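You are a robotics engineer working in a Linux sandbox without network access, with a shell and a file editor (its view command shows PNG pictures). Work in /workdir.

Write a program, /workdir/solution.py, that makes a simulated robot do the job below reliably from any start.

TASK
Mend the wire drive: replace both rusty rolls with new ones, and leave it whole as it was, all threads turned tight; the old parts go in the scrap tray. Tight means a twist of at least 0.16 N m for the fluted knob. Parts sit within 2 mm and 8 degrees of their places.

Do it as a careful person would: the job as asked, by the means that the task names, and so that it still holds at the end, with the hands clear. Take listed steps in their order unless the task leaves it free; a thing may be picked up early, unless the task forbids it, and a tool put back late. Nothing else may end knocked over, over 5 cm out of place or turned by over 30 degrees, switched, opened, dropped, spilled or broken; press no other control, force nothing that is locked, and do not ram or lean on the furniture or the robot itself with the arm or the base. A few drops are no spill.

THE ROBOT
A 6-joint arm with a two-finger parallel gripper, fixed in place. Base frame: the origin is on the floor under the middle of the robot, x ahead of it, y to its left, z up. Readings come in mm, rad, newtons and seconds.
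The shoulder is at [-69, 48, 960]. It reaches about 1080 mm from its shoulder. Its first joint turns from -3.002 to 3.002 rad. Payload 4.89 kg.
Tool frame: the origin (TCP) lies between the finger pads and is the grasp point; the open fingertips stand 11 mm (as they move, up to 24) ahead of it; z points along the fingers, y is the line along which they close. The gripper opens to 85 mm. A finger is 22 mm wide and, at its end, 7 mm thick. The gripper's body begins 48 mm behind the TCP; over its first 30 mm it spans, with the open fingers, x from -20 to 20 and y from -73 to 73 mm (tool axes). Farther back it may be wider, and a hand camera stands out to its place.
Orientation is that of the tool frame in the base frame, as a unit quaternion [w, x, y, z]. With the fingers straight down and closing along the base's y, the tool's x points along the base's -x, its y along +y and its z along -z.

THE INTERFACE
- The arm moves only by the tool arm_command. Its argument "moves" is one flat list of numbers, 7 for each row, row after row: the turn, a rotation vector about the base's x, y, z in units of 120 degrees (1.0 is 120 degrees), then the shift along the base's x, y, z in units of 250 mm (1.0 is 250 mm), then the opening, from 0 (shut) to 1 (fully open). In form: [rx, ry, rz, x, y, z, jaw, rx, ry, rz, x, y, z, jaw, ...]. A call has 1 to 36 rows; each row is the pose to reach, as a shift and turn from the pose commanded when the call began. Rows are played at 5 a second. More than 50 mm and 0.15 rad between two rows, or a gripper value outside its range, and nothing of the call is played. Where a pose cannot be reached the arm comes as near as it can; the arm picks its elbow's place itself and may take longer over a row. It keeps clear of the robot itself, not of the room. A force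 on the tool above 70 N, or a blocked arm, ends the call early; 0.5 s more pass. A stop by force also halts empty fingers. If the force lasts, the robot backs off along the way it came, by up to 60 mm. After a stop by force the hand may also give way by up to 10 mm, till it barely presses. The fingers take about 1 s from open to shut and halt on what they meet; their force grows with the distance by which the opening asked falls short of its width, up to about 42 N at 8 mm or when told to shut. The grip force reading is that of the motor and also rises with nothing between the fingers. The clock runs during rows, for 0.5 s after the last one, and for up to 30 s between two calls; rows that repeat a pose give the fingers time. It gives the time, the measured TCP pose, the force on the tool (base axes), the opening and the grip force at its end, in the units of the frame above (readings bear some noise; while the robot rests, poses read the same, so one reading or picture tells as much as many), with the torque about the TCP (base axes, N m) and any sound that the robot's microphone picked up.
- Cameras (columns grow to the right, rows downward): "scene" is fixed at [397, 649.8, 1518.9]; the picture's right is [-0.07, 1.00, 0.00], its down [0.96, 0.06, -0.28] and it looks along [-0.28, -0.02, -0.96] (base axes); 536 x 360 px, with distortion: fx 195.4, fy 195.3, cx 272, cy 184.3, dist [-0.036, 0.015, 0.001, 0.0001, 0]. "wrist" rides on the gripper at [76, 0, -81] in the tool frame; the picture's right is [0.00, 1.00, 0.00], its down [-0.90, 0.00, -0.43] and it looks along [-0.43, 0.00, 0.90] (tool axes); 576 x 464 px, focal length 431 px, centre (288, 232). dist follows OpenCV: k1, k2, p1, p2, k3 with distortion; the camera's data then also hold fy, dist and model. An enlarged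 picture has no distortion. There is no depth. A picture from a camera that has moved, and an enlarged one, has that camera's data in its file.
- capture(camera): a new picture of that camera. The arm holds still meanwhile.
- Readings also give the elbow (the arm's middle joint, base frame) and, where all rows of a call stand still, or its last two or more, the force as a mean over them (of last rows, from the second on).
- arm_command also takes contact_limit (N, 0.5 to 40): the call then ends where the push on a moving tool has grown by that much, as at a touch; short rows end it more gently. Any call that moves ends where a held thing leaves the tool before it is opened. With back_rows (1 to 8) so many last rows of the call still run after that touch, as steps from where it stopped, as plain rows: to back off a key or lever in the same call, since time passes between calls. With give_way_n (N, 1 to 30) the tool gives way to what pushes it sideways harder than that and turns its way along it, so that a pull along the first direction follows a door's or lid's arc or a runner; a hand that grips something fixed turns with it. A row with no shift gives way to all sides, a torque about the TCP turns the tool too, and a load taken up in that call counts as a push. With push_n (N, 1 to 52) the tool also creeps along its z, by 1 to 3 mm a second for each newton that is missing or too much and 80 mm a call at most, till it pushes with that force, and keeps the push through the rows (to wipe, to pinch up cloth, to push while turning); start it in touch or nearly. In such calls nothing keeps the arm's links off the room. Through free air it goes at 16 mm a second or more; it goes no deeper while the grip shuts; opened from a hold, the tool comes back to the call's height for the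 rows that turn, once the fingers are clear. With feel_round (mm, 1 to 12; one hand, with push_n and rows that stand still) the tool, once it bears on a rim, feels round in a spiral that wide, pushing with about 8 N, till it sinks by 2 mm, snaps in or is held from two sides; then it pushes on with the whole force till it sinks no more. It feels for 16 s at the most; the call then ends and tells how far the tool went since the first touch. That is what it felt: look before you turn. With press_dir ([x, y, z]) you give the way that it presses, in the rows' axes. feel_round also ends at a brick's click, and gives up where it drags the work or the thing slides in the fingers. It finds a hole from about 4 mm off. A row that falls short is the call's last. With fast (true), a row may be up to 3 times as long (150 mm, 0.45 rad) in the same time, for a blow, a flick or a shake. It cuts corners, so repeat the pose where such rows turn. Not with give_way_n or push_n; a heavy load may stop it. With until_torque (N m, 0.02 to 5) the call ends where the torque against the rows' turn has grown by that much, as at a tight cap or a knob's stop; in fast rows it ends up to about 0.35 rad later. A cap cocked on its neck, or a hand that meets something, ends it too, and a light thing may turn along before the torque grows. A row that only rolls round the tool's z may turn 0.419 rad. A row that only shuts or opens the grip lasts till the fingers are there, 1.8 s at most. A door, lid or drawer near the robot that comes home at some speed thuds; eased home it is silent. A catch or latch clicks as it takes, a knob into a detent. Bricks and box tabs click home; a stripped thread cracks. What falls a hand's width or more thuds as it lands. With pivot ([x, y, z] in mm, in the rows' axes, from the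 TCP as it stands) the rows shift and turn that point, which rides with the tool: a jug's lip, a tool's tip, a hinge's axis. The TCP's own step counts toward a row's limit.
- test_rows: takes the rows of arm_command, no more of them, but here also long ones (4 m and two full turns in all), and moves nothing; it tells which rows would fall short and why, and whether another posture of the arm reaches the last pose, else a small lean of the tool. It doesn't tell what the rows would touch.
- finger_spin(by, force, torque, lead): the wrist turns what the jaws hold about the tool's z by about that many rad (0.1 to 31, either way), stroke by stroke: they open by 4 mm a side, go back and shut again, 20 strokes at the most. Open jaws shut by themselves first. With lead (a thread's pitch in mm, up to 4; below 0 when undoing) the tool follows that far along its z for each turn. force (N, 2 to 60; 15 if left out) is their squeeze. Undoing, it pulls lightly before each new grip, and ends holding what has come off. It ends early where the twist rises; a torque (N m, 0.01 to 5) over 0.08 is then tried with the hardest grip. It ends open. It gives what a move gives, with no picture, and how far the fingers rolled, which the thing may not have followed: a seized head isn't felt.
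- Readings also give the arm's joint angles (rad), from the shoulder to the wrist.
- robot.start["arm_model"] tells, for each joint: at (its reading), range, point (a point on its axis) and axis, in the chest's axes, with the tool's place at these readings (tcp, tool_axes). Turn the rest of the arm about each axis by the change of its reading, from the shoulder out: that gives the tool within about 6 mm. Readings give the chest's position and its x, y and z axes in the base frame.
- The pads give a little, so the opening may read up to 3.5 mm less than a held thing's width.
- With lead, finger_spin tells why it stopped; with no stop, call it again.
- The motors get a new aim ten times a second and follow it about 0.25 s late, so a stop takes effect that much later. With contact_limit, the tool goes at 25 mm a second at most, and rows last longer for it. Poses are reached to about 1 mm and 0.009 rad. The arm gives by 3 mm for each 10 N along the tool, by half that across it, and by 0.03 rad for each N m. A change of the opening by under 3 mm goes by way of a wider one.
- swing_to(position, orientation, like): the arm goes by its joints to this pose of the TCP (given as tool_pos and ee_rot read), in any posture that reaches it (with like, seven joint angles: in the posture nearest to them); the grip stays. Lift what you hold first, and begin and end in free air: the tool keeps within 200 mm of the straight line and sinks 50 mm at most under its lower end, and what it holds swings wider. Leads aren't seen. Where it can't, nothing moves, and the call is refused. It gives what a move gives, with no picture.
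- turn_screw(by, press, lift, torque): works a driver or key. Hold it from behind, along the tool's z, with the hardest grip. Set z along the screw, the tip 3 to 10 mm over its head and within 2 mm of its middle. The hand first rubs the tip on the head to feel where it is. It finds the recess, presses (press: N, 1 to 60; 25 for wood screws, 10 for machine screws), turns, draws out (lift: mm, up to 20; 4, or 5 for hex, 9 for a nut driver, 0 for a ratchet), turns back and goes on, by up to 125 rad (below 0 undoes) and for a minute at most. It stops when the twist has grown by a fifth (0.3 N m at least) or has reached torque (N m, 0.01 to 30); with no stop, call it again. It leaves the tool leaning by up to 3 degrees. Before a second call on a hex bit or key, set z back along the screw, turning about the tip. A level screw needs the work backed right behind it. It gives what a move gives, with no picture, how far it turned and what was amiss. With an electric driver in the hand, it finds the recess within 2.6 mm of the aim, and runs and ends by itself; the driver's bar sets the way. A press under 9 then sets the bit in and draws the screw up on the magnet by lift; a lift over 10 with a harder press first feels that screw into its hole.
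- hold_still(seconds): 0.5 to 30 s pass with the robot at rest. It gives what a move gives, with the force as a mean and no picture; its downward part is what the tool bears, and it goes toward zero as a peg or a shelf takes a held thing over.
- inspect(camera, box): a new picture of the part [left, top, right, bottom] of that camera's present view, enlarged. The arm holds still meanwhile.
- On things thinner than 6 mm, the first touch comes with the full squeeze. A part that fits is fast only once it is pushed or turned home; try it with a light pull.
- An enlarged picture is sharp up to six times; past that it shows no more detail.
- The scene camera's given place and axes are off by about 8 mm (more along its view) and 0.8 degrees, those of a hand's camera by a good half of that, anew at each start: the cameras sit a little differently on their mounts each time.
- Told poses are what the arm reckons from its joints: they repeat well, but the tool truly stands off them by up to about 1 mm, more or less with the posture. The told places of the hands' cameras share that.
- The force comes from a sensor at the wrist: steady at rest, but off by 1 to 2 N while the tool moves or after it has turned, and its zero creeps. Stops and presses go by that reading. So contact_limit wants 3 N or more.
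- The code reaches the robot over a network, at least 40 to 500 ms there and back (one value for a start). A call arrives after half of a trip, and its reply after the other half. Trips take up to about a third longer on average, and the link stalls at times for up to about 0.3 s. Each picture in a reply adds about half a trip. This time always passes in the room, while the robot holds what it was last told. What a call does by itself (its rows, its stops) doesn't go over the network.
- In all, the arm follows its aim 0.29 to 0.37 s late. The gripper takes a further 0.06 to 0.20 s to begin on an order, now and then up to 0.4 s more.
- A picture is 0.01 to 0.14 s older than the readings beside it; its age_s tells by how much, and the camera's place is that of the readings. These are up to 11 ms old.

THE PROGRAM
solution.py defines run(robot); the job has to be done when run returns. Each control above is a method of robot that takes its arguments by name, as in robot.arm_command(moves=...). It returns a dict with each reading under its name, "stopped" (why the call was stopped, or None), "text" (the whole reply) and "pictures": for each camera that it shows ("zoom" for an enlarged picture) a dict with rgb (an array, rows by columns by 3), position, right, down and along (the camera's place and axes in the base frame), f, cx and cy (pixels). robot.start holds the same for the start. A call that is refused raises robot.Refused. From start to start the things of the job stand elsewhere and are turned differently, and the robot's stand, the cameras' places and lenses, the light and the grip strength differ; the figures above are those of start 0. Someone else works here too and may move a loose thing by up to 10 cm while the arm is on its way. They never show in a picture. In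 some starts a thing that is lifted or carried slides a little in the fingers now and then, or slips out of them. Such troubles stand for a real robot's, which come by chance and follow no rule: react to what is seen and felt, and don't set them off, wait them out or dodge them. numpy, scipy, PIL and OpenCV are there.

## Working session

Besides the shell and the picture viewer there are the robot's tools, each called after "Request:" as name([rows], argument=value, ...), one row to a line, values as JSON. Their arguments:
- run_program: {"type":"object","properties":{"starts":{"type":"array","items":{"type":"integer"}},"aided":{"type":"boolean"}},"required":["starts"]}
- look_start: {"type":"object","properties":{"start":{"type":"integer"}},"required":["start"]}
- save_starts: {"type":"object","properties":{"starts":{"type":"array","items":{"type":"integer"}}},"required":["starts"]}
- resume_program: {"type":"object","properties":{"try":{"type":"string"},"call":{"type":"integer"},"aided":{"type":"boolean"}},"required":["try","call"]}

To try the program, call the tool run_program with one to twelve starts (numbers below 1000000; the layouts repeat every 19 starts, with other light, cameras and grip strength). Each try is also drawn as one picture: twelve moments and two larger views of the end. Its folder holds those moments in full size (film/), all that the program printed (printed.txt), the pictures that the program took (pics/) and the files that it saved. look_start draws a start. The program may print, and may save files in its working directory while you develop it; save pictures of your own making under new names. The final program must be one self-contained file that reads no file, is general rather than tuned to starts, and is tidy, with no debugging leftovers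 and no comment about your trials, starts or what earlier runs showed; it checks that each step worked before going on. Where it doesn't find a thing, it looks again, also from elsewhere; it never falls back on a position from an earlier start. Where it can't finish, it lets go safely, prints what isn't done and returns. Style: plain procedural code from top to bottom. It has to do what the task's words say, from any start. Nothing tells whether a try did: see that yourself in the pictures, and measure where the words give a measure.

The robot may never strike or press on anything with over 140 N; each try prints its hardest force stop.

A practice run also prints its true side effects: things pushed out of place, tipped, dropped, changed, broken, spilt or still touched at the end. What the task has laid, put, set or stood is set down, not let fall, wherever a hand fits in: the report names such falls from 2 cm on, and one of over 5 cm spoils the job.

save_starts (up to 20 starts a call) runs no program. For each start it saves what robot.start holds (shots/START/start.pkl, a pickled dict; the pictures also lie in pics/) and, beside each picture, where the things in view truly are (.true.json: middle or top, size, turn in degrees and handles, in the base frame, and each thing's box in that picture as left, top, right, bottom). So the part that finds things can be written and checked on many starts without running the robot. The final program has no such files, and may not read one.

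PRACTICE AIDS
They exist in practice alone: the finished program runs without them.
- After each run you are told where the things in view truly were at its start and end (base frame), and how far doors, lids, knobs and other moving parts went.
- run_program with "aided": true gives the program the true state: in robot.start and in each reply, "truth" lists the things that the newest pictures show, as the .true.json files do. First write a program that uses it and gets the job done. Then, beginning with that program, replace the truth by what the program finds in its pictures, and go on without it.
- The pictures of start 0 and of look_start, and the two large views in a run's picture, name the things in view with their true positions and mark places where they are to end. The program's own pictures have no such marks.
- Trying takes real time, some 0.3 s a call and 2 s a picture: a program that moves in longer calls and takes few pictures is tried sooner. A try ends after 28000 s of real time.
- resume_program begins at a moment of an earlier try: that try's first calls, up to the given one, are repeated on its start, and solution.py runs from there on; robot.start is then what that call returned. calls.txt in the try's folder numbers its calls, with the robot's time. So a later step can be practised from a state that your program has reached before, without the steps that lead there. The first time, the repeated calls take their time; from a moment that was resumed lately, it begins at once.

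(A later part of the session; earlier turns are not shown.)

```bash
cd /workdir && wc -l dev/p*.py && cat dev/p0_head.py dev/p1_motion.py
```

```text
   43 dev/p0_head.py
  216 dev/p1_motion.py
  389 dev/p2_vision.py
  315 dev/p3_find.py
  428 dev/p4_task.py
 1391 total
"""Mend the wire drive: take off guard, knobs and collars, swap both rolls, and build it up again.

Lengths are in mm, angles in rad, forces in N. A pose is a pair (position, rotation matrix) in the base frame.
The drive's own frame has its origin on the bench under the guard's middle, x toward the motor and z up.
"""
from itertools import product
from types import SimpleNamespace

import cv2
import numpy as np
from scipy import ndimage
from scipy.optimize import least_squares
from scipy.spatial.transform import Rotation

UP = np.array([0.0, 0.0, 1.0])
LEVEL = np.eye(3)
FINGERS_DOWN = np.diag([-1.0, 1.0, -1.0])
FULL_GAP = 85.0
APPROACH = 24.0                                         # the straight run of the fingers to a grasp
MOUNT_DOUBT = np.array([4, 4, 8, 0.01, 0.01, 0.01])     # how far the hand camera may sit off its told place
USUAL_BENCH = 740.0                                     # only aims the first look; the bench is then measured

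# Heights over the bench.
BOARD_TOP, PEG_TOP, TRAY_FLOOR, TRAY_RIM, PLATE_TOP, STUD_TOP, TRAVEL = 12.0, 25.0, 4.0, 35.0, 50.0, 90.0, 142.0
# The drive's fixed blocks, as (x from, x to, y from, y to, top): plate, motor, pressure arms, wire guides, gears.
DRIVE_BLOCKS = [(-51, 81, -88, 88, 50), (70, 180, -28, 28, 62), (47, 80, -80, 80, 72), (14, 27, 46, 102, 71),
                (14, 27, -102, -46, 71), (14, 27, -15, 15, 71), (-23, 23, -76, 76, 57)]
SHAFT_OFFSET = 32.0
PITCH = 1.25                # of the knobs' thread
THREAD_LENGTH = 7.0
TIGHT = 0.32                # N m; the task asks for 0.16 at least
RING = (14.7, 17.5)         # radii of the painted ring on a roll
SIGN_CORNERS = np.array([[8.46, 51.5], [8.46, 33.1], [-8.06, 42.3]])    # a warning triangle on the guard
SIGN_LINE = 1.75

arm = SimpleNamespace(held=None, snapped=False)    # the robot, its last readings, its commanded pose and its hand camera
job = SimpleNamespace(parts=[])     # what is known of the bench and of the things on it


class Mishap(Exception):
    """A step went wrong in a way that another try may put right."""


# ---------------------------------------------------------------- geometry

def turn(vector):
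    return Rotation.from_rotvec(vector).as_matrix()


def turn_vector(rot):
    return Rotation.from_matrix(rot).as_rotvec()


def wrap(angle, period=2 * np.pi):
    return (angle + period / 2) % period - period / 2


def unit(vector):
    return vector / np.maximum(np.linalg.norm(vector, axis=-1, keepdims=True), 1e-9)


def flat_distance(a, b):
    return np.linalg.norm((np.asarray(a) - b)[..., :2], axis=-1)


def at_height(point, z):
    return np.array([point[0], point[1], z])


def lean_of(axis):
    """The rotation vector that takes the vertical to this axis."""
    return unit(np.cross(UP, axis)) * np.arccos(np.clip(axis[2], -1, 1))


def upright(axes):
    return axes[2, 2] > 0.75


def hand(heading, pitch=0.0):
    """Fingers down, the camera looking toward the heading; pitch swings the fingertips that way."""
    return turn(heading * UP) @ turn([0, -pitch, 0]) @ FINGERS_DOWN


def heading_and_lean(rot):
    lean = lean_of(-rot[:, 2])
    upright = turn(-lean) @ rot
    return np.arctan2(-upright[1, 0], -upright[0, 0]), lean


def tip_ahead(gap):
    """How far the fingertips stand ahead of the TCP at this opening."""
    return np.sqrt(57.15 ** 2 - (gap / 2 - 4.9) ** 2) - 33.0


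# ---------------------------------------------------------------- the arm

def set_up_arm(robot):
    """Take the arm's measures, its pose and the hand camera's mount from the start readings."""
    model = robot.start["arm_model"]
    point, side = np.array(model["point"]), np.array(model["axis"][1])
    tool_z = np.array(model["axis"][6])
    arm.robot, arm.reading = robot, robot.start
    arm.base = np.array(robot.start["chest position"]) + point[0]
    arm.length = sum(np.linalg.norm(np.cross(point[i + 1] - point[i], side)) for i in (2, 3))
    arm.sideways = (point[5] - point[0]) @ side
    arm.wrist_link = np.linalg.norm(np.cross(point[6] - point[5], tool_z))
    arm.tool_link = (np.array(model["tcp"]) - point[5]) @ tool_z
    arm.roll_limit = model["range"][6][1] - 0.2
    arm.pos, arm.rot = tool_pose()
    arm.gap = FULL_GAP
    arm.camera = robot.start["pictures"]["wrist"]
    arm.mount = {key: arm.rot.T @ arm.camera[key] for key in ("right", "down", "along")}
    arm.camera_at = arm.rot.T @ (arm.camera["position"] - arm.pos)
    arm.camera_error = np.zeros(6)


def tool_pose():
    w, x, y, z = arm.reading["ee_rot"]
    return np.array(arm.reading["tool_pos"], float), Rotation.from_quat([x, y, z, w]).as_matrix()


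def posture(pos, rot):
    """For a tool pose: the first and last joints' angles, the arm's stretch (1 is straight) and its wrist's height."""
    wrist = pos - arm.tool_link * rot[:, 2] - arm.base
    swing = np.arctan2(wrist[1], wrist[0]) - np.arcsin(np.clip(arm.sideways / np.hypot(*wrist[:2]), -1, 1))
    side = np.array([-np.sin(swing), np.cos(swing), 0.0])
    outward = unit(np.cross(rot[:, 2], side))
    forearm_end = wrist - arm.sideways * side - arm.wrist_link * outward
    return (swing, np.arctan2(outward @ rot[:, 1], -outward @ rot[:, 0]),
            np.linalg.norm(forearm_end) / arm.length, arm.base[2] + forearm_end[2])


def reachable(pos, rot):
    """Whether the arm gets there with its forearm well above all that stands on the bench."""
    _, roll, stretch, height = posture(pos, rot)
    return 0.22 < stretch < 0.985 and abs(roll) < arm.roll_limit and height > job.bench + STUD_TOP + 70


def outward_heading(point):
    return posture(point, FINGERS_DOWN)[0]


def steps_between(start, end, step, turn_step):
    """Poses from start to end, turning the way round that the wrist joint allows."""
    (heading0, lean0), (heading1, lean1) = heading_and_lean(start[1]), heading_and_lean(end[1])
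    (swing0, roll0, *_), (swing1, roll1, *_) = posture(*start), posture(*end)
    by_joints = wrap(swing1 - swing0) - (roll1 - roll0)
    spin = by_joints + wrap(heading1 - heading0 - by_joints)
    angle = np.hypot(spin, np.linalg.norm(lean1 - lean0))
    count = int(np.ceil(max(np.linalg.norm(end[0] - start[0]) / step, angle / turn_step, 1)))
    return [(start[0] + f * (end[0] - start[0]), turn(lean0 + f * (lean1 - lean0)) @ hand(heading0 + f * spin))
            for f in np.arange(1, count + 1) / count]


def send(rows, **options):
    """One call with rows of (position, rotation, gap); keeps track of the commanded pose. False if it was stopped."""
    moves = [np.r_[turn_vector(rot @ arm.rot.T) / np.radians(120), (pos - arm.pos) / 250, gap / FULL_GAP]
             for pos, rot, gap in rows]
    arm.reading = arm.robot.arm_command(moves=np.ravel(moves).tolist(), **options)
    arm.pos, arm.rot, arm.gap = rows[-1]
    arm.snapped |= "heard: snap" in arm.reading["text"]
    if arm.reading["stopped"] or "push_n" in options:
        arm.pos, arm.rot = tool_pose()
    return not arm.reading["stopped"]


def play(rows, **options):
    """Play any number of rows, and see that a carried part is still in the fingers. False if it was stopped."""
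    done = all(send(rows[first:first + 36], **options) for first in range(0, len(rows), 36))
    if arm.held and not done:
        send([(arm.pos, arm.rot, arm.gap)] * 2)
    if arm.held and not gripped(arm.width):
        part = let_go_of()
        part.lost = True
        raise Mishap(f"the {part.kind.name} left the fingers")
    return done


def gripped(width):
    return -3.6 < arm.reading["finger_gap"] - width < 2.5


def carried_pose():
    """Where the held part is, going by how it was last seen in the hand."""
    pos, rot = tool_pose()
    return pos + rot @ arm.in_hand[0], rot @ arm.in_hand[1]


def carried_body(rot):
    """The held part's shape, measured from the TCP, for this rotation of the tool."""
    return (arm.in_hand[0] + arm.held.kind.body @ arm.in_hand[1].T) @ rot.T


def note_in_hand(part, pose):
    pos, rot = tool_pose()
    arm.held, arm.in_hand, arm.width = part, (rot.T @ (pose[0] - pos), rot.T @ pose[1]), arm.reading["finger_gap"]


def let_go_of():
    """Book the held part as lying where it now is."""
    part, arm.held.pose, arm.held = arm.held, carried_pose(), None
    return part


def set_gap(gap):
    play([(arm.pos, arm.rot, gap)] * 2)


def move(*poses, gap=None, step=45.0):
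    """Go through free air by way of these poses, and see that the last one is reached."""
    gap = arm.gap if gap is None else gap
    for goals in (poses, poses[-1:]):
        path = [(arm.pos, arm.rot)]
        for pose in goals:
            path += steps_between(path[-1], pose, step, 0.13)
        if not play([(pos, rot, gap) for pos, rot in path[1:] + path[-1:]]):
            break
        pos, rot = tool_pose()
        off, askew = pos - arm.pos, turn_vector(rot @ arm.rot.T)
        if np.linalg.norm(off) < 2 and np.linalg.norm(askew) < 0.025:
            arm.pos, arm.rot = arm.pos + off / 4, turn(askew / 4) @ arm.rot
            return
        print(".off", off.round(1), askew.round(3))
        arm.pos, arm.rot = pos, rot
    raise Mishap("the arm did not get to its goal")


def travel(pose, gap=None):
    """Go to a pose over the top of everything on the bench."""
    height = job.bench + TRAVEL
    corners = [(at_height(pos, height), rot) for pos, rot in ((arm.pos, arm.rot), pose) if pos[2] < height - 2]
    move(*[corner for corner in corners for _ in range(2)], pose, gap=gap)


def creep(goal, limit=5.0, slow=8.0):
    """Go straight to the goal, the last stretch slowly, and stop at a touch. True if nothing was touched."""
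    start, rot = arm.pos, arm.rot
    length, way = np.linalg.norm(goal - start), unit(goal - start)
    marks = np.r_[np.arange(0, length - slow, 4.0), np.arange(max(length - slow, 0), length, 2.0), length][1:]
    free = play([(start + mark * way, rot, arm.gap) for mark in marks], contact_limit=limit)
    if not free:
        arm.pos, arm.rot = start + way * (way @ (arm.pos - start)), rot
    return free


def roll_to(angle, rise=0.0, **options):
    """Roll the upright tool till the last joint has this angle, then let it rise."""
    by = arm.reading["joint angles"][6] - angle
    turns = np.linspace(0, by, int(abs(by) / 0.41) + 2)[1:]
    rows = [(arm.pos, turn(part * UP) @ arm.rot, arm.gap) for part in turns]
    return play(rows + [(arm.pos + rise * UP, rows[-1][1], arm.gap)], **options)


def twist():
    """The torque about the vertical, as a mean of a few readings."""
    readings = [arm.reading] + [arm.robot.hold_still(seconds=0.5) for _ in range(2)]
    return np.mean([reading["torque"][2] for reading in readings])
```

```bash
cd /workdir && cat dev/p2_vision.py
```

```text
# ---------------------------------------------------------------- pictures

def camera_of(picture, error=None):
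    """Place and axes (right, down, along) of a picture's camera, the hand camera's corrected by its calibration."""
    axes = np.column_stack([picture["right"], picture["down"], picture["along"]])
    if "dist" in picture:
        return np.array(picture["position"]), axes
    error = arm.camera_error if error is None else error
    return picture["position"] + axes @ error[:3], axes @ turn(error[3:])


def lens_of(picture):
    matrix = [[picture["f"], 0, picture["cx"] - 0.5], [0, picture.get("fy", picture["f"]), picture["cy"] - 0.5], UP]
    return np.array(matrix, float), np.array(picture.get("dist", np.zeros(5)), float)


def project(picture, points):
    """Pixels at which a hand camera's picture shows these points."""
    place, axes = camera_of(picture)
    local = (points - place) @ axes
    return picture["f"] * local[..., :2] / np.maximum(local[..., 2:], 1.0) + lens_of(picture)[0][:2, 2]


def sight_lines(picture, pixels):
    """Directions of these pixels in the camera's own axes."""
    plain = cv2.undistortPoints(np.reshape(pixels, (-1, 1, 2)).astype(float), *lens_of(picture))[:, 0]
    return np.column_stack([plain, np.ones(len(plain))])


def back_project(picture, pixels, z):
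    place, axes = camera_of(picture)
    rays = sight_lines(picture, pixels) @ axes.T
    return place + rays * (z - place[2]) / np.minimum(rays[:, 2:], -1e-3)


def sample(picture, image, points, outside=np.nan, order=1):
    """Values of a one-channel image at the places where its picture shows these points."""
    pixels = project(picture, points)
    return ndimage.map_coordinates(image, [pixels[..., 1], pixels[..., 0]], order=order, cval=outside)


def snap(target=None, half=0.0):
    """A picture from the hand camera; with a target, one enlarged to about half mm on each side of it."""
    if target is None:
        return arm.robot.capture(camera="wrist")["pictures"]["wrist"]
    pos, rot = tool_pose()
    view = {**arm.camera, "position": pos + rot @ arm.camera_at, **{key: rot @ axis for key, axis in arm.mount.items()}}
    size = np.array(view["rgb"].shape[1::-1])
    reach = size * min(view["f"] * half / np.linalg.norm(target - view["position"]) / size[1], 0.45)
    middle = np.clip(project(view, target), reach, size - reach)
    box = np.r_[middle - reach, middle + reach].round().astype(int).tolist()
    return arm.robot.inspect(camera="wrist", box=box)["pictures"]["zoom"]


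def look_at(target, distance, swing=0.0, pitch=0.0, half=None):
    """A picture of the target from this distance, with open fingers; None if the arm cannot get such a view."""
    for lean in np.arange(pitch, 0.7, 0.05):
        rot = hand(outward_heading(target) + swing, lean)
        pos = target - rot @ (arm.camera_at + distance * arm.mount["along"])
        if reachable(pos, rot):
            travel((pos, rot), FULL_GAP)
            return snap(target, half) if half else snap()
    return None


def level_grid(centre, half, step):
    span = np.arange(-half, half + step / 2, step)
    return centre + np.stack(np.meshgrid(span, span, [0.0]), -1)[:, :, 0]


def colours(picture, blur=0.8):
    return cv2.split(cv2.GaussianBlur(picture["rgb"].astype(np.float32), (0, 0), blur))


def yellowness(picture):
    r, g, b = colours(picture)
    return np.minimum(2 * g - r - b, r - b) / (r + g + b + 30)


def blueness(picture):
    r, g, b = colours(picture)
    return (b - np.maximum(r, g)) / (r + g + b + 30)


def redness(picture):
    r, g, b = colours(picture)
    return (r - g - 1.5 * np.abs(g - b)) / (r + g + b + 30)


def darkness(picture):
    r, g, _ = colours(picture)
    return -(r + g) / 510


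def blackness(picture):
    channels = colours(picture)
    return -np.log(3 * np.max(channels, 0) - 2 * np.min(channels, 0) + 20) / 4


def steel(picture):
    r, g, b = colours(picture)
    total = r + g + b
    return (r - b < 0.08 * total) & (g - np.maximum(r, b) < 0.03 * total) & (total > 0.35 * np.median(total))


def rust(picture):
    r, g, b = colours(picture, 1.2)
    total, red = r + g + b, (r - g) / (r + g + b + 1)
    return (total < 0.7 * np.median(total)) & (red > np.median(red) + 0.02) & (g - b > 0.03 * total)


def surfaces(picture):
    """Masks of the bare bench and of the green board, leaving out the corners where the open fingers show."""
    r, g, b = colours(picture, 1.0)
    total = r + g + b + 15
    rows, columns = np.indices(r.shape)
    clear = (np.abs(columns - picture["cx"]) < 0.27 * picture["f"]) | (rows - picture["cy"] < 0.08 * picture["f"])
    wood = ((r - b) / total > 0.1) & (np.minimum(r - g, g - b) > 0.2 * (r - b)) & (yellowness(picture) < 0.05)
    return wood & clear, ((g - np.maximum(r, b)) / total > 0.04) & clear


def blobs(mask, least=12):
    """Pixel lists of the mask's connected patches."""
    labels, _ = ndimage.label(mask, np.ones((3, 3)))
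    patches = [np.argwhere(labels[box] == i + 1)[:, ::-1] + [box[1].start, box[0].start]
               for i, box in enumerate(ndimage.find_objects(labels))]
    return [patch for patch in patches if len(patch) >= least]


def bounding_box(points):
    """Middle, long side, short side and the long side's heading of level points."""
    middle, (a, b), angle = cv2.minAreaRect(points[:, :2].astype(np.float32))
    return at_height(middle, points[0, 2]), max(a, b), min(a, b), np.radians(angle + 90 * (b > a))


# ---------------------------------------------------------------- fitting outlines
# An outline has one row (x, y, z, nx, ny) for each edge point, in the thing's own axes. The thing's
# colour fades along the level normal (nx, ny).

def circle(radius, z, sign=1, facing=0.0, arc=2 * np.pi):
    angle = facing + np.arange(-arc / 2, arc / 2, 0.1)
    c, s = np.cos(angle), np.sin(angle)
    return np.column_stack([radius * c, radius * s, np.full_like(c, z), sign * c, sign * s])


def lathe(*profile):
    """Points round a turned body with this profile of (radius, z)."""
    return np.vstack([circle(radius, z)[::2, :3] for radius, z in profile])


def roll_outline(_):
    return np.vstack([circle(RING[1], 6), circle(RING[0], 6, -1)])


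def collar_outline(facing):
    return np.vstack([circle(13.3, 3.2, 1, facing + np.pi, np.pi), circle(13.5, -4.2, 1, facing, np.pi)])


def knob_outline(facing):
    return np.vstack([circle(12.6, 5.2, 1, facing + np.pi, np.pi), circle(13.2, -7.5, 1, facing, np.pi)])


def guard_outline(_):
    rows = []
    for corners in (SIGN_CORNERS, -SIGN_CORNERS):
        for a, b in zip(corners, np.roll(corners, -1, 0)):
            across = unit(np.array([b[1] - a[1], a[0] - b[0]]))
            rows += [[*(a + f * (b - a) + side * across * SIGN_LINE / 2), 0, *(side * across)]
                     for f in np.linspace(0.22, 0.78, 7) for side in (1, -1)]
    return np.array(rows)


def match_edges(kind, pose, picture, image, reach):
    """The outline's points that have an edge of the image within reach, and the sight lines of those edges."""
    eye = (camera_of(picture)[0] - pose[0]) @ pose[1]
    outline = kind.outline(np.arctan2(eye[1], eye[0]))
    points = pose[0] + outline[:, :3] @ pose[1].T
    normals = outline[:, 3:] @ pose[1][:, :2].T
    pixel = np.linalg.norm(eye) / picture["f"]
    shifts, half = np.linspace(-reach, reach, 61), max(pixel, reach / 15, 0.25)
    before, after = (sample(picture, image, points[:, None] + (shifts + side)[:, None] * normals[:, None])
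                     for side in (-half, half))
    fade = ndimage.gaussian_filter1d(np.nan_to_num(before - after), 15 * pixel / reach, axis=1)
    best = fade.argmax(1)
    good = (fade.max(1) > kind.contrast) & (best > 0) & (best < len(shifts) - 1)
    lines = sight_lines(picture, project(picture, points + shifts[best, None] * normals))
    return outline[good], lines[good], len(outline)


def edge_misses(pose, picture, outline, lines, error):
    place, axes = camera_of(picture, error)
    eye, rays = (place - pose[0]) @ pose[1], lines @ axes.T @ pose[1]
    hits = eye + rays * (outline[:, 2:3] - eye[2]) / rays[:, 2:]
    return np.sum((hits[:, :2] - outline[:, :2]) * outline[:, 3:], 1)


def fit(kind, guesses, pictures, freedom, reaches, axes=LEVEL, calibrate=False):
    """Fit a thing's pose to its edges in the pictures; gives the pose and the share of the outline that was found.

    There is a guess for each picture. freedom tells how far the first may be off: three shifts along the axes
    and three turns about them. With calibrate, the hand camera's error on its mount is fitted as well.
    """
    images = [kind.colour(picture) for picture in pictures]

    def unpack(x):
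        step = x[:6] * freedom
        error = x[6:] * MOUNT_DOUBT if calibrate else None
        return (guesses[0][0] + axes @ step[:3], turn(axes @ step[3:]) @ guesses[0][1]), error

    def misses(x):
        pose, error = unpack(x)
        return np.concatenate([edge_misses(pose, picture, outline, lines, error)
                               for picture, (outline, lines, _) in zip(pictures, matches)])

    def costs(x):
        miss = misses(x)
        return np.r_[miss / np.sqrt(1 + np.abs(miss) / (0.12 * reach)) / 0.5, x]

    x = np.r_[np.zeros(6), arm.camera_error / MOUNT_DOUBT] if calibrate else np.zeros(6)
    poses = guesses
    for reach in reaches:
        matches = [match_edges(kind, *view, reach) for view in zip(poses, pictures, images)]
        x = least_squares(costs, x, method="lm", xtol=1e-4, ftol=1e-5).x
        poses = [unpack(x)[0]] * len(pictures)
        if calibrate:
            arm.camera_error = unpack(x)[1]
    return poses[0], np.sum(np.abs(misses(x)) < kind.roughness) / sum(count for _, _, count in matches)


def mark_shows(kind, pose, pictures):
    """Over 0 if the pictures show a part's dark mark where this pose has it, under 0 if they should and do not."""
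    if kind.mark is None:
        return 0.0
    facing, least, *rings = kind.mark
    scores = []
    for picture in pictures:
        if facing * unit(camera_of(picture)[0] - pose[0]) @ pose[1][:, 2] > least:
            mark, around = (-sample(picture, darkness(picture), pose[0] + ring @ pose[1].T, -0.5) for ring in rings)
            scores.append(np.clip(np.log((np.percentile(around, 20) + 0.01) / (mark.mean() + 0.01)), 0, 0.6) - 0.3)
    return np.mean(scores or [0.0])


def fit_body(kind, middle, views):
    """The pose, however it lies, at which a part just fills these (picture, patch) views, and the mean miss."""
    normals, offsets = [], []
    for (picture, patch), direction in product(views, circle(1, 0)[::3, :3]):
        place, axes = camera_of(picture)
        rim = sight_lines(picture, cv2.convexHull(patch.astype(np.int32)))
        normals.append(axes @ unit(direction - ((rim @ direction).max() + 0.5 / picture["f"]) * UP))
        offsets.append(normals[-1] @ place)
    normals, centre = np.array(normals).T, kind.body.mean(0)
    fits = []
    for heading, lean in product(np.arange(8) * np.pi / 4, np.radians([[0, 0, 0], [90, 0, 0], [0, 90, 0], [0, 180, 0]])):
        def pose_of(x):
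            rot = turn(x[3:] / 30) @ turn(heading * UP) @ turn(lean)
            return middle + x[:3] - rot @ centre, rot

        def misses(x):
            pos, rot = pose_of(x)
            return np.r_[((pos + kind.body @ rot.T) @ normals).max(0) - offsets, 0.01 * x]

        result = least_squares(misses, np.zeros(6), loss="soft_l1", f_scale=0.5, max_nfev=30)
        miss, pose = np.abs(result.fun).mean(), pose_of(result.x)
        fits.append((miss - 2 * mark_shows(kind, pose, [picture for picture, _ in views]), miss, pose))
    _, miss, pose = min(fits, key=lambda entry: entry[0])
    return pose, miss


# ---------------------------------------------------------------- the kinds of part
# body: its convex shape; foot, top: its underside and top from its origin; seat: its origin's height on the drive.
# holds: ways to grip it, as (width, height, headings, pitches), the usual one first, whose width is the part's;
# depth: how far the fingertips go past that height; probe: the opening with which its top is felt.
# colour, outline: what its edges are found in and where; contrast, roughness: how strong and how true they are;
# levels: thresholds of that colour; mask: where a picture may show any of it;
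# mark: a dark spot that tells its top from its underside, as (face, least cosine of view, spot, surroundings).

ALL_ROUND = range(0, 360, 10)
UPRIGHT, ON_SIDE, OVERTURNED = (0, 9, -9, 18, -18, 26, -26, 33, -33), (-55, -64, -73, -82, -90), (-145, -154, -163)

GUARD = SimpleNamespace(
    name="guard", body=np.array(list(product((-29., 29.), (-60., 60.), (-52., 0.)))), foot=52.0, top=16.0, seat=102.0,
    width=14.0, depth=5.0, probe=3.0,
    holds=[(14.0, 8.5, (90, -90), UPRIGHT[:5]), (44.0, 14.5, (0, 180), ON_SIDE), (14.0, 14.5, (90, -90), ON_SIDE[:2]),
           (58.0, -40.0, (90, -90), OVERTURNED)],
    colour=darkness, outline=guard_outline, contrast=0.05, roughness=0.7,
    mask=lambda picture: yellowness(picture) > 0.08, mark=(1, -0.1, lathe((2, 10)), lathe((27, -3))))
KNOB = SimpleNamespace(
    name="knob", body=lathe((13.2, -8), (13.2, 4.3), (9, 6.6), (4, 7.8)), foot=8.0, top=8.0, seat=86.0,
    width=26.6, depth=5.5, probe=6.0, holds=[(26.6, 0.0, ALL_ROUND, UPRIGHT + ON_SIDE + (-110, -128) + OVERTURNED)],
    colour=blackness, outline=knob_outline, contrast=0.04, roughness=1.0, levels=(-1.2, -1.12),
    mask=lambda picture: blackness(picture) > -1.15, mark=(-1, 0.35, lathe((1.5, -8)), lathe((7.5, -8))))
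COLLAR = SimpleNamespace(
    name="collar", body=lathe((13.5, -4), (13.5, 4)), foot=4.0, top=4.0, seat=74.0,
    width=27.0, depth=2.8, probe=17.0, holds=[(27.0, 0.0, ALL_ROUND, UPRIGHT + ON_SIDE)],
    colour=yellowness, outline=collar_outline, contrast=0.025, roughness=0.7, levels=(0.04, 0.08),
    mask=lambda picture: yellowness(picture) > 0.05, mark=None)
ROLL = SimpleNamespace(
    name="new roll", body=lathe((20, -6), (20, 6)), foot=6.0, top=6.0, seat=64.0,
    width=40.0, depth=4.3, probe=22.0, holds=[(40.0, 0.0, ALL_ROUND, UPRIGHT + ON_SIDE)],
    colour=blueness, outline=roll_outline, contrast=0.015, roughness=0.7, levels=(0.035, 0.09), mask=steel, mark=None)
RUSTY = SimpleNamespace(**dict(vars(ROLL), name="rusty roll", colour=blackness, levels=(-1.2, -1.12), mask=rust))


# ---------------------------------------------------------------- finding things in pictures

def spot_guard(picture, z):
    """Best match of the guard's two warning signs on the level z: its score and the guard's pose."""
    yellow = yellowness(picture) > 0.09
    best = 0.0, None
    for patch in blobs(yellow, 600):
        middle, long_side, _, _ = bounding_box(back_project(picture, patch, z))
        if not 70 < long_side < 220:
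            continue
        grid = level_grid(middle, 95, 1.0)
        light = -sample(picture, darkness(picture), grid, 0.0)
        around = ndimage.grey_closing(light, 5)
        lines = (around - light) / (around + 0.05) * ndimage.maximum_filter(sample(picture, yellow, grid, 0, 0), 5)
        for heading in np.radians(np.arange(0, 180, 2)):
            corners = SIGN_CORNERS @ turn(heading * UP)[:2, :2].T
            template = np.zeros((113, 113), np.uint8)
            cv2.polylines(template, np.round(16 * (56 + np.array([corners, -corners]))).astype(np.int32),
                          True, 255, 1, cv2.LINE_AA, 4)
            scores = cv2.matchTemplate(lines.astype(np.float32) + 0.02,
                                       cv2.GaussianBlur(template.astype(np.float32), (0, 0), 0.8), cv2.TM_CCORR_NORMED)
            _, score, _, (column, row) = cv2.minMaxLoc(scores)
            if score > best[0]:
                best = score, (grid[row + 56, column + 56], turn(heading * UP))
    return best


def see_guard(picture, heights):
    """The guard's pose if the picture shows it with its top near one of these heights."""
    score, pose = max((spot_guard(picture, z) for z in heights), key=lambda match: match[0])
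    if score < 0.45:
        return None
    pose, share = fit(GUARD, [pose], [picture], [6, 6, 15, 0.01, 0.01, 0.06], (2.5, 2, 1.2))
    return pose if share > 0.7 else None


def same_way_round(pose, other):
    """The guard looks alike from both ends: give its pose the way round that is nearer to the other."""
    return pose if pose[1][:, 0] @ other[1][:, 0] > 0 else (pose[0], pose[1] @ turn(np.pi * UP))


def over_drive(point):
    x, y, _ = (point - job.drive[0]) @ job.drive[1]
    return DRIVE_BLOCKS[0][0] < x < DRIVE_BLOCKS[0][1] and abs(y) < DRIVE_BLOCKS[0][3]


def see_parts(kind, picture):
    """Poses of the parts of one kind that a picture shows, on the bench or on the drive."""
    if kind is GUARD:
        pose = see_guard(picture, job.bench + np.linspace(GUARD.foot, GUARD.seat + 15, 6))
        return [pose] if pose else []
    image, found = kind.colour(picture), []
    for patch, floor in product([patch for level in kind.levels for patch in blobs(image > level, 30)], (4, 60)):
        z = job.bench + floor + kind.foot
        middle, long_side, short_side, _ = bounding_box(back_project(picture, patch, z))
        sized = 0.65 < long_side / kind.width < 1.9 and 0.45 < short_side / kind.width < 1.3
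        if sized and (floor < PLATE_TOP or over_drive(middle)):
            lean = 0.4 if kind.outline is roll_outline else 0.1
            found.append(fit(kind, [(middle, LEVEL)], [picture], [8, 8, 8, lean, lean, 0], (7, 4, 2)))
    poses = []
    for pose, share in sorted(found, key=lambda match: -match[1]):
        if share > 0.55 and all(np.linalg.norm(pose[0] - other[0]) > 12 for other in poses):
            poses.append(pose)
    return poses


def see_patches(kind, picture, near):
    """Patches of a part's colour and size, each with its place on the bench, the nearest first."""
    size, found = np.ptp(kind.body, axis=0), []
    for patch in blobs(ndimage.binary_opening(ndimage.binary_closing(kind.mask(picture), iterations=2), iterations=2)):
        middle, long_side, _, _ = bounding_box(back_project(picture, patch, job.bench + size[0] / 2))
        if 0.7 < long_side / size[1] < 1.9:
            found.append((middle, patch))
    return sorted(found, key=lambda entry: flat_distance(entry[0], near))


def see_tray(picture):
    """The scrap tray's pose, x along its short side, if the picture shows the whole of it."""
    for patch in blobs(redness(picture) > 0.15, 2000):
        middle, long_side, short_side, heading = bounding_box(back_project(picture, patch, job.bench + 0.8 * TRAY_RIM))
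        if 150 < long_side < 190 and 110 < short_side < 150:
            across = outward_heading(middle) + wrap(heading + np.pi / 2 - outward_heading(middle), np.pi)
            return at_height(middle, job.bench), turn(across * UP)
    return None
```

```bash
cd /workdir && cat dev/p3_find.py
```

```text
# ---------------------------------------------------------------- finding things on the bench

def on_drive(x, y, z=0.0):
    return job.drive[0] + job.drive[1] @ [x, y, z]


def places_for_the_drive():
    """Where to look for the drive: at yellow patches in the scene picture, then all round the robot's front."""
    picture = arm.robot.capture(camera="scene")["pictures"]["scene"]
    z = USUAL_BENCH + GUARD.seat
    strength, places = yellowness(picture), []
    for patch in blobs(strength > 0.1, 15):
        middle, long_side, _, _ = bounding_box(back_project(picture, patch, z - 15))
        if 50 < long_side < 300 and 350 < flat_distance(middle, arm.base) < 950:
            places.append((strength[patch[:, 1], patch[:, 0]].sum(), at_height(middle, z)))
    sweep = [at_height(arm.base + turn(angle * UP) @ [650, 0, 0], z) for angle in np.arange(-1.4, 1.8, 0.35)]
    return [place for _, place in sorted(places, key=lambda entry: -entry[0])[:3]] + sweep


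def find_guard_on_drive():
    for place in places_for_the_drive():
        while abs(swing := wrap(outward_heading(place) - outward_heading(arm.pos))) > 1.3:
            round_base = turn(np.sign(swing) * 0.8 * UP)
            move((arm.base + round_base @ (arm.pos - arm.base), round_base @ arm.rot))
        picture = look_at(place, 320)
        pose = picture and see_guard(picture, place[2] + np.arange(-60, 61, 15))
        if pose:
            return pose, picture
    raise Mishap("the wire drive was not found")


def measure_drive():
    """Find the drive, calibrate the hand camera on the guard's warning signs and feel the guard's height."""
    job.bench = USUAL_BENCH
    guard, first = find_guard_on_drive()
    motor = np.array([[x, y, -50] for x in range(90, 150, 10) for y in (-10, 0, 10)])
    ends = [guard, (guard[0], guard[1] @ turn(np.pi * UP))]
    guard = max(ends, key=lambda end: sample(first, darkness(first), end[0] + motor @ end[1].T, -0.25).mean())
    job.bench = guard[0][2] - GUARD.seat
    outward = outward_heading(guard[0])
    aside = wrap(turn_vector(guard[1])[2] + np.pi / 2 - outward, np.pi)
    pictures = [first]
    for swing in (None, np.clip(aside - np.sign(aside) * np.pi, -2.6, 2.6), aside):
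        if swing is not None:
            travel((guard[0] + 62 * UP, hand(outward + swing)))
        picture = look_at(guard[0], 200, pitch=-0.4) if swing is None else snap()
        seen = picture and see_guard(picture, guard[0][2] + np.array([-8, 0, 8]))
        if seen:
            guesses = [(guard[0], turn(turn_vector(guard[1]) * UP))] * len(pictures) + [same_way_round(seen, guard)]
            pictures.append(picture)
            guard, _ = fit(GUARD, guesses, pictures, [20, 20, 30, 0, 0, 0.1], (1.2, 1), calibrate=True)
    job.work = hand(outward + wrap(turn_vector(guard[1])[2] + np.pi / 2 - outward, np.pi))
    job.bench = guard[0][2] - GUARD.seat
    felt = feel_top(GUARD, guard[0])
    guesses = [(guard[0] + felt * UP, guard[1])] + [guard] * (len(pictures) - 1)
    guard, share = fit(GUARD, guesses, pictures, [20, 20, 0, 0, 0, 0.1], (1.2, 1), calibrate=True)
    print(".drive", guard[0].round(2), felt, share, arm.camera_error.round(3))
    if len(pictures) < 4 or share < 0.8 or abs(felt) > 3.5:
        arm.camera_error = np.zeros(6)
        raise Mishap("the views of the guard do not agree")
    job.bench = guard[0][2] - GUARD.seat
    job.drive = at_height(guard[0], job.bench), guard[1]


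def bench_places():
    """Points from which the hand camera covers the bench round the drive, the likeliest first."""
    return [on_drive(x, y) for x, y in ((-90, -170), (-150, 40), (-20, 170), (-50, 340), (110, 300), (-20, 520),
                                        (-240, 280), (-240, -120), (-120, -400), (90, -250))]


def survey_bench():
    """Note the bare bench, the tray and the new rolls."""
    job.grid = level_grid(job.drive[0], 500, 4.0)
    job.bare = np.zeros(job.grid.shape[:2], bool)
    job.tray, rolls = None, []
    for count, place in enumerate(bench_places()):
        if count >= 3 and job.tray and len(rolls) >= 2:
            break
        picture = look_at(place, 400, pitch=-0.25)
        if picture:
            job.bare |= sample(picture, ndimage.binary_opening(surfaces(picture)[0], iterations=2), job.grid, 0, 0)
            job.tray = job.tray or see_tray(picture)
            for pose in see_parts(ROLL, picture):
                if pose[0][2] < job.bench + 40 and all(flat_distance(pose[0], other[0]) > 25 for other in rolls):
                    rolls.append(pose)
    print(".survey", job.tray and job.tray[0], [r[0].round(1) for r in rolls])
    if not job.tray or len(rolls) < 2:
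        raise Mishap("the scrap tray or a new roll was not found")
    return rolls


def is_another(part, point):
    """Whether a sighting is the drive's pinion or some other part whose place is known."""
    known = [other.pose[0] for other in job.parts if other is not part and other.kind is part.kind and not other.lost]
    return any(np.linalg.norm((point - place) * [1, 1, 0.5]) < 14 for place in known + [on_drive(0, 0, 55)])


def close_look(part, rough):
    """Measure an upright part from two sides; gives its pose and the pictures, or None."""
    kind, views = part.kind, []
    for swing in (0.6, -0.6, 1.5, -1.5):
        picture = look_at(rough[0], 260, swing, half=None if kind is GUARD else 75)
        seen = [pose for pose in (see_parts(kind, picture) if picture else [])
                if flat_distance(pose[0], rough[0]) < 30 and not is_another(part, pose[0])]
        if seen:
            rough = same_way_round(min(seen, key=lambda pose: np.linalg.norm(pose[0] - rough[0])), rough)
            views.append((rough, picture))
        if len(views) == 2:
            guesses, pictures = zip(*views)
            pose, share = fit(kind, guesses, pictures, [10, 10, 20, 0.6, 0.6, 0.1 * (kind is GUARD)], (2, 1.5, 1.2))
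            overturned = pose[0] - 2 * UP, pose[1] @ FINGERS_DOWN
            print(".close", kind.name, pose[0].round(1), np.degrees(np.arccos(pose[1][2, 2])).round(1), share, mark_shows(kind, overturned, pictures))
            if kind is KNOB and (share < 0.8 or pose[1][2, 2] < 0.97 or mark_shows(kind, overturned, pictures) > -0.15):
                return look_all_round(part, pose[0])
            return (settled(kind, pose), pictures) if share > 0.55 else None
        if swing < 0 and not views:
            break
    return None


def look_all_round(part, middle):
    """Measure a part that may have toppled by its shape from all sides; gives its pose and the pictures, or None."""
    kind, views = part.kind, []
    for swing in (2.0, 0.6, -0.6, -2.0):
        picture = look_at(middle, 330, swing) if kind is GUARD else look_at(middle, 260, swing, half=75)
        for place, patch in see_patches(kind, picture, middle)[:1] if picture else []:
            if flat_distance(place, middle) < np.ptp(kind.body[:, 0]):
                views.append((picture, patch))
    if len(views) < 2:
        return None
    pose, miss = fit_body(kind, middle, views)
    if kind.mark is None and pose[1][:, 2] @ (UP - 0.2 * unit(pose[0] - arm.base)) < 0:
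        pose = pose[0], pose[1] @ FINGERS_DOWN
    print(".close", kind.name, pose[0].round(1), "body", pose[1][:, 2].round(2), round(miss, 2), len(views))
    return (settled(kind, pose), [picture for picture, _ in views]) if miss < (2.5 if kind is GUARD else 1.0) else None


def settled(kind, pose):
    """A part that is seen nearly flat on the bench or the board does lie flat on it."""
    for floor in (0, BOARD_TOP):
        z = job.bench + floor + kind.foot
        lean = lean_of(pose[1][:, 2])
        if abs(pose[0][2] - z) < 2 and np.linalg.norm(lean) < (0.2 if kind in (KNOB, COLLAR) else 0.05):
            return at_height(pose[0], z), turn(-lean) @ pose[1]
    return pose


def locate(part):
    """Find a loose part: where it was last, round that place, then all over the bench. Notes what lies near it."""
    last = at_height(part.pose[0], job.bench)
    ring = [last + turn(angle * UP) @ [150, 0, 0] for angle in outward_heading(last) + np.pi / 2 * np.arange(1, 5)]
    result = None if part.lost else close_look(part, part.pose)
    for place in [last] + ring + bench_places():
        picture = None if result else look_at(place, 380, pitch=-0.25)
        if picture:
            for pose in sorted(see_parts(part.kind, picture), key=lambda pose: flat_distance(pose[0], last)):
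                if not result and not is_another(part, pose[0]):
                    result = close_look(part, same_way_round(pose, part.pose))
            for middle, _ in see_patches(part.kind, picture, last)[:3]:
                if not result and not is_another(part, middle):
                    result = look_all_round(part, middle)
    if not result:
        raise LookupError(f"the {part.kind.name} was not found")
    part.pose, part.lost = result[0], False
    part.near = relief(part, result[1])


# ---------------------------------------------------------------- room for the fingers

def relief(part, pictures):
    """Points on top of what lies round a part: each column is as high as no picture sees the ground through it."""
    grid = level_grid(at_height(part.pose[0], job.bench), 60, 1.5)
    height, solid = np.zeros(grid.shape[:2]), np.ones(grid.shape[:2], bool)
    masks = [surfaces(picture) for picture in pictures]
    for z in np.arange(0, 27, 2.0):
        for picture, (wood, green) in zip(pictures, masks):
            ground = wood if z <= BOARD_TOP else ndimage.binary_closing(wood | green, iterations=3)
            solid &= ~sample(picture, ground, grid + z * UP, 0, 0)
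        height[solid] = z
    points = (grid + height[..., None] * UP).reshape(-1, 3)
    local = (points - part.pose[0]) @ part.pose[1]
    own = (beside(points, body_of(part)) < 3) | ((beside(local, part.kind.body) < 3) & upright(part.pose[1]))
    return points[~own]


def block_top(pose, x0, x1, y0, y1, z):
    spans = [np.linspace(a, b, int((b - a) / 4) + 2) for a, b in ((x0, x1), (y0, y1))]
    return pose[0] + np.stack(np.meshgrid(*spans, [z]), -1).reshape(-1, 3) @ pose[1].T


def body_of(part):
    return part.pose[0] + part.kind.body @ part.pose[1].T


def beside(points, body):
    """How far each point lies outside the patch of bench that a body covers."""
    directions = circle(1, 0)[::3, :3].T
    return (points @ directions - (body @ directions).max(0)).max(-1)


def known_obstacles(part):
    """Points on top of the drive, the tray's rim and the other parts."""
    tops = [block_top(job.drive, *block) for block in DRIVE_BLOCKS]
    tops += [block_top(job.drive, -5, 5, y - 5, y + 5, STUD_TOP) for y in (-SHAFT_OFFSET, SHAFT_OFFSET)]
    tops += [block_top(job.tray, *rim, TRAY_RIM)
             for rim in ((-60, -58, -80, 80), (58, 60, -80, 80), (-60, 60, -80, -78), (-60, 60, 78, 80))]
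    for other in job.parts:
        if other is not part and not other.lost:
            body = body_of(other)
            grid = level_grid(at_height(body.mean(0), body[:, 2].max() + 8 * (other.kind is GUARD)), 72, 4.0)
            tops.append(grid[beside(grid, body) < 1])
    return np.vstack(tops)


def clearance(pos, rot, width, gap, points):
    """Least room between the points and the hand, as it comes along its z to this pose and shuts to the width."""
    x, y, z = ((points - pos) @ rot).T
    tip, side = tip_ahead(width), gap / 2
    room = 10.0
    for front, x0, x1, y0, y1 in ((tip + 0.7, -11, 11, width / 2, side + 8), (tip - 4, -11, 11, width / 2, side + 13),
                                  (tip - 15, -14, 14, width / 2, side + 20), (tip - 35, -19, 19, 0, side + 36),
                                  (tip - 55, -20, 20, 0, 73), (-78, -42, 42, 0, 60), (-60, 40, 105, 0, 25),
                                  (-140, -62, 62, 0, 75)):
        level = z < front
        if level.any():
            apart = np.max([x0 - x[level], x[level] - x1, y0 - np.abs(y[level]), np.abs(y[level]) - y1], 0)
            room = min(room, apart.min() - 0.02 * np.sum(apart < 0))
    return room


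def terrain(part):
    """Points on top of all known things, and at a peg's height wherever the bench was not seen bare."""
    return np.vstack([known_obstacles(part), job.grid[::2, ::2][~job.bare[::2, ::2]] + PEG_TOP * UP])


def least_height(pos, rot, tops):
    """The lowest tool height at this place at which the hand and the part in it clear the points."""
    tops, body = tops[flat_distance(tops, pos) < 350], carried_body(rot)
    z = tops[beside(tops, pos + body) < 8, 2].max(initial=job.bench + BOARD_TOP) + 8 - body[:, 2].min()
    while clearance(at_height(pos, z - 4), rot, arm.width, arm.width, tops) < 5:
        z += 4
    return z


def carry(goal):
    """Take the held part to a tool pose, on and off the drive by its front, and no higher than the way demands."""
    corners = [(arm.pos, arm.rot), goal]
    if over_drive(arm.pos) != over_drive(goal[0]):
        pos, rot = corners[int(over_drive(goal[0]))]
        corners.insert(1, (on_drive(-110, (pos - job.drive[0]) @ job.drive[1][:, 1], pos[2] - job.bench), rot))
    path = corners[:1] + [pose for leg in zip(corners, corners[1:]) for pose in steps_between(*leg, 12, 0.12)]
    tops = terrain(arm.held)
    need = ndimage.maximum_filter1d([arm.pos[2]] + [least_height(*pose, tops) for pose in path] + [goal[0][2]], 3)[1:-1]
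    heights = np.minimum(np.maximum.accumulate(need), np.maximum.accumulate(need[::-1])[::-1])
    path = [(at_height(pos, z), rot) for (pos, rot), z in zip(path, heights)]
    move(path[0], *path, path[-1], goal, step=14)


def grasp_at(kind, pose, rot, hold=None, higher=0.0):
    """The tool pose with this rotation that has the shut fingertips deep enough on the part."""
    width, height, _, _ = hold or kind.holds[0]
    return pose[0] + height * pose[1][:, 2] + (kind.depth - higher - tip_ahead(width)) * rot[:, 2], rot


def grasp_options(part):
    """The ways within reach to grip a part from above, as (cost, tool pose, width, opening), the best first."""
    kind, options = part.kind, []
    for hold in kind.holds:
        for heading, pitch in np.radians(list(product(*hold[2:]))):
            pos, rot = grasp_at(kind, part.pose, part.pose[1] @ hand(heading, pitch), hold)
            over = at_height(pos - APPROACH * rot[:, 2], job.bench + TRAVEL)
            if rot[2, 2] < -0.64 and reachable(pos, rot) and reachable(over, rot):
                cost = (7 * abs(pitch) + 0.3 * abs(posture(pos, rot)[1] - posture(pos, job.work)[1])
                        + 4 * sum(np.linalg.norm(turn_vector(rot @ tried.T)) < 0.4 for tried in part.blocked)
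                        + 8 * abs(rot[2, 1]) * (not upright(part.pose[1])))
                options += [(cost + 0.6 * higher + 12 / spare, grasp_at(kind, part.pose, rot, hold, higher),
                             hold[0], hold[0] + spare)
                            for higher, spare in product((0, 1.5, 3, 4.5, 6.5), (14, 8, 5))
                            if higher < kind.depth + (kind.top - 3.5 if abs(pitch) < 0.7 else -2)]
    return sorted(options, key=lambda option: option[0])


def plan_grasp(part):
    """The grasp (tool pose, width and opening) that has room and holds the part best."""
    centre, tall = part.pose[0], known_obstacles(part)
    tall = tall[(flat_distance(tall, centre) > 12) & (flat_distance(tall, centre) < 200)]
    points, above = np.vstack([tall, part.near]), tall[tall[:, 2] > body_of(part)[:, 2].max() + 6]
    best, best_score = None, -np.inf
    for cost, (pos, rot), width, gap in grasp_options(part):
        if 5 - cost <= best_score:
            break
        room = min(clearance(pos, rot, width, gap, points),
                   beside(above, body_of(part) - APPROACH * rot[:, 2]).min(initial=99) + 2)
        score = min(room, 5) + 2 * min(room - 1, 0) - cost
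        if score > best_score:
            best, best_score = (pos, rot, width, gap), score
            note = round(room, 1), round(cost, 1)
    if best is None:
        raise LookupError(f"the {part.kind.name} lies out of reach")
    print(".plan", part.kind.name, *note, best[1][:, 2].round(2), best[2:])
    return best


def free_spots(part):
    """Bare places on the bench in front of the drive where the part can wait, the best first."""
    guard = part.kind is GUARD
    room = ndimage.distance_transform_edt(job.bare) * 4.0
    for other in job.parts:
        if other is not part and not other.seated:
            room = np.minimum(room, beside(job.grid, body_of(other)) - 20 * (other.kind is GUARD))
    cost = flat_distance(job.grid, on_drive(-180, -180) if guard else on_drive(-140, 0))
    cost += 20 * np.maximum((95 if guard else 65) - room, 0)
    return job.grid.reshape(-1, 3)[np.argsort(cost, axis=None)[:3000:10]]
```

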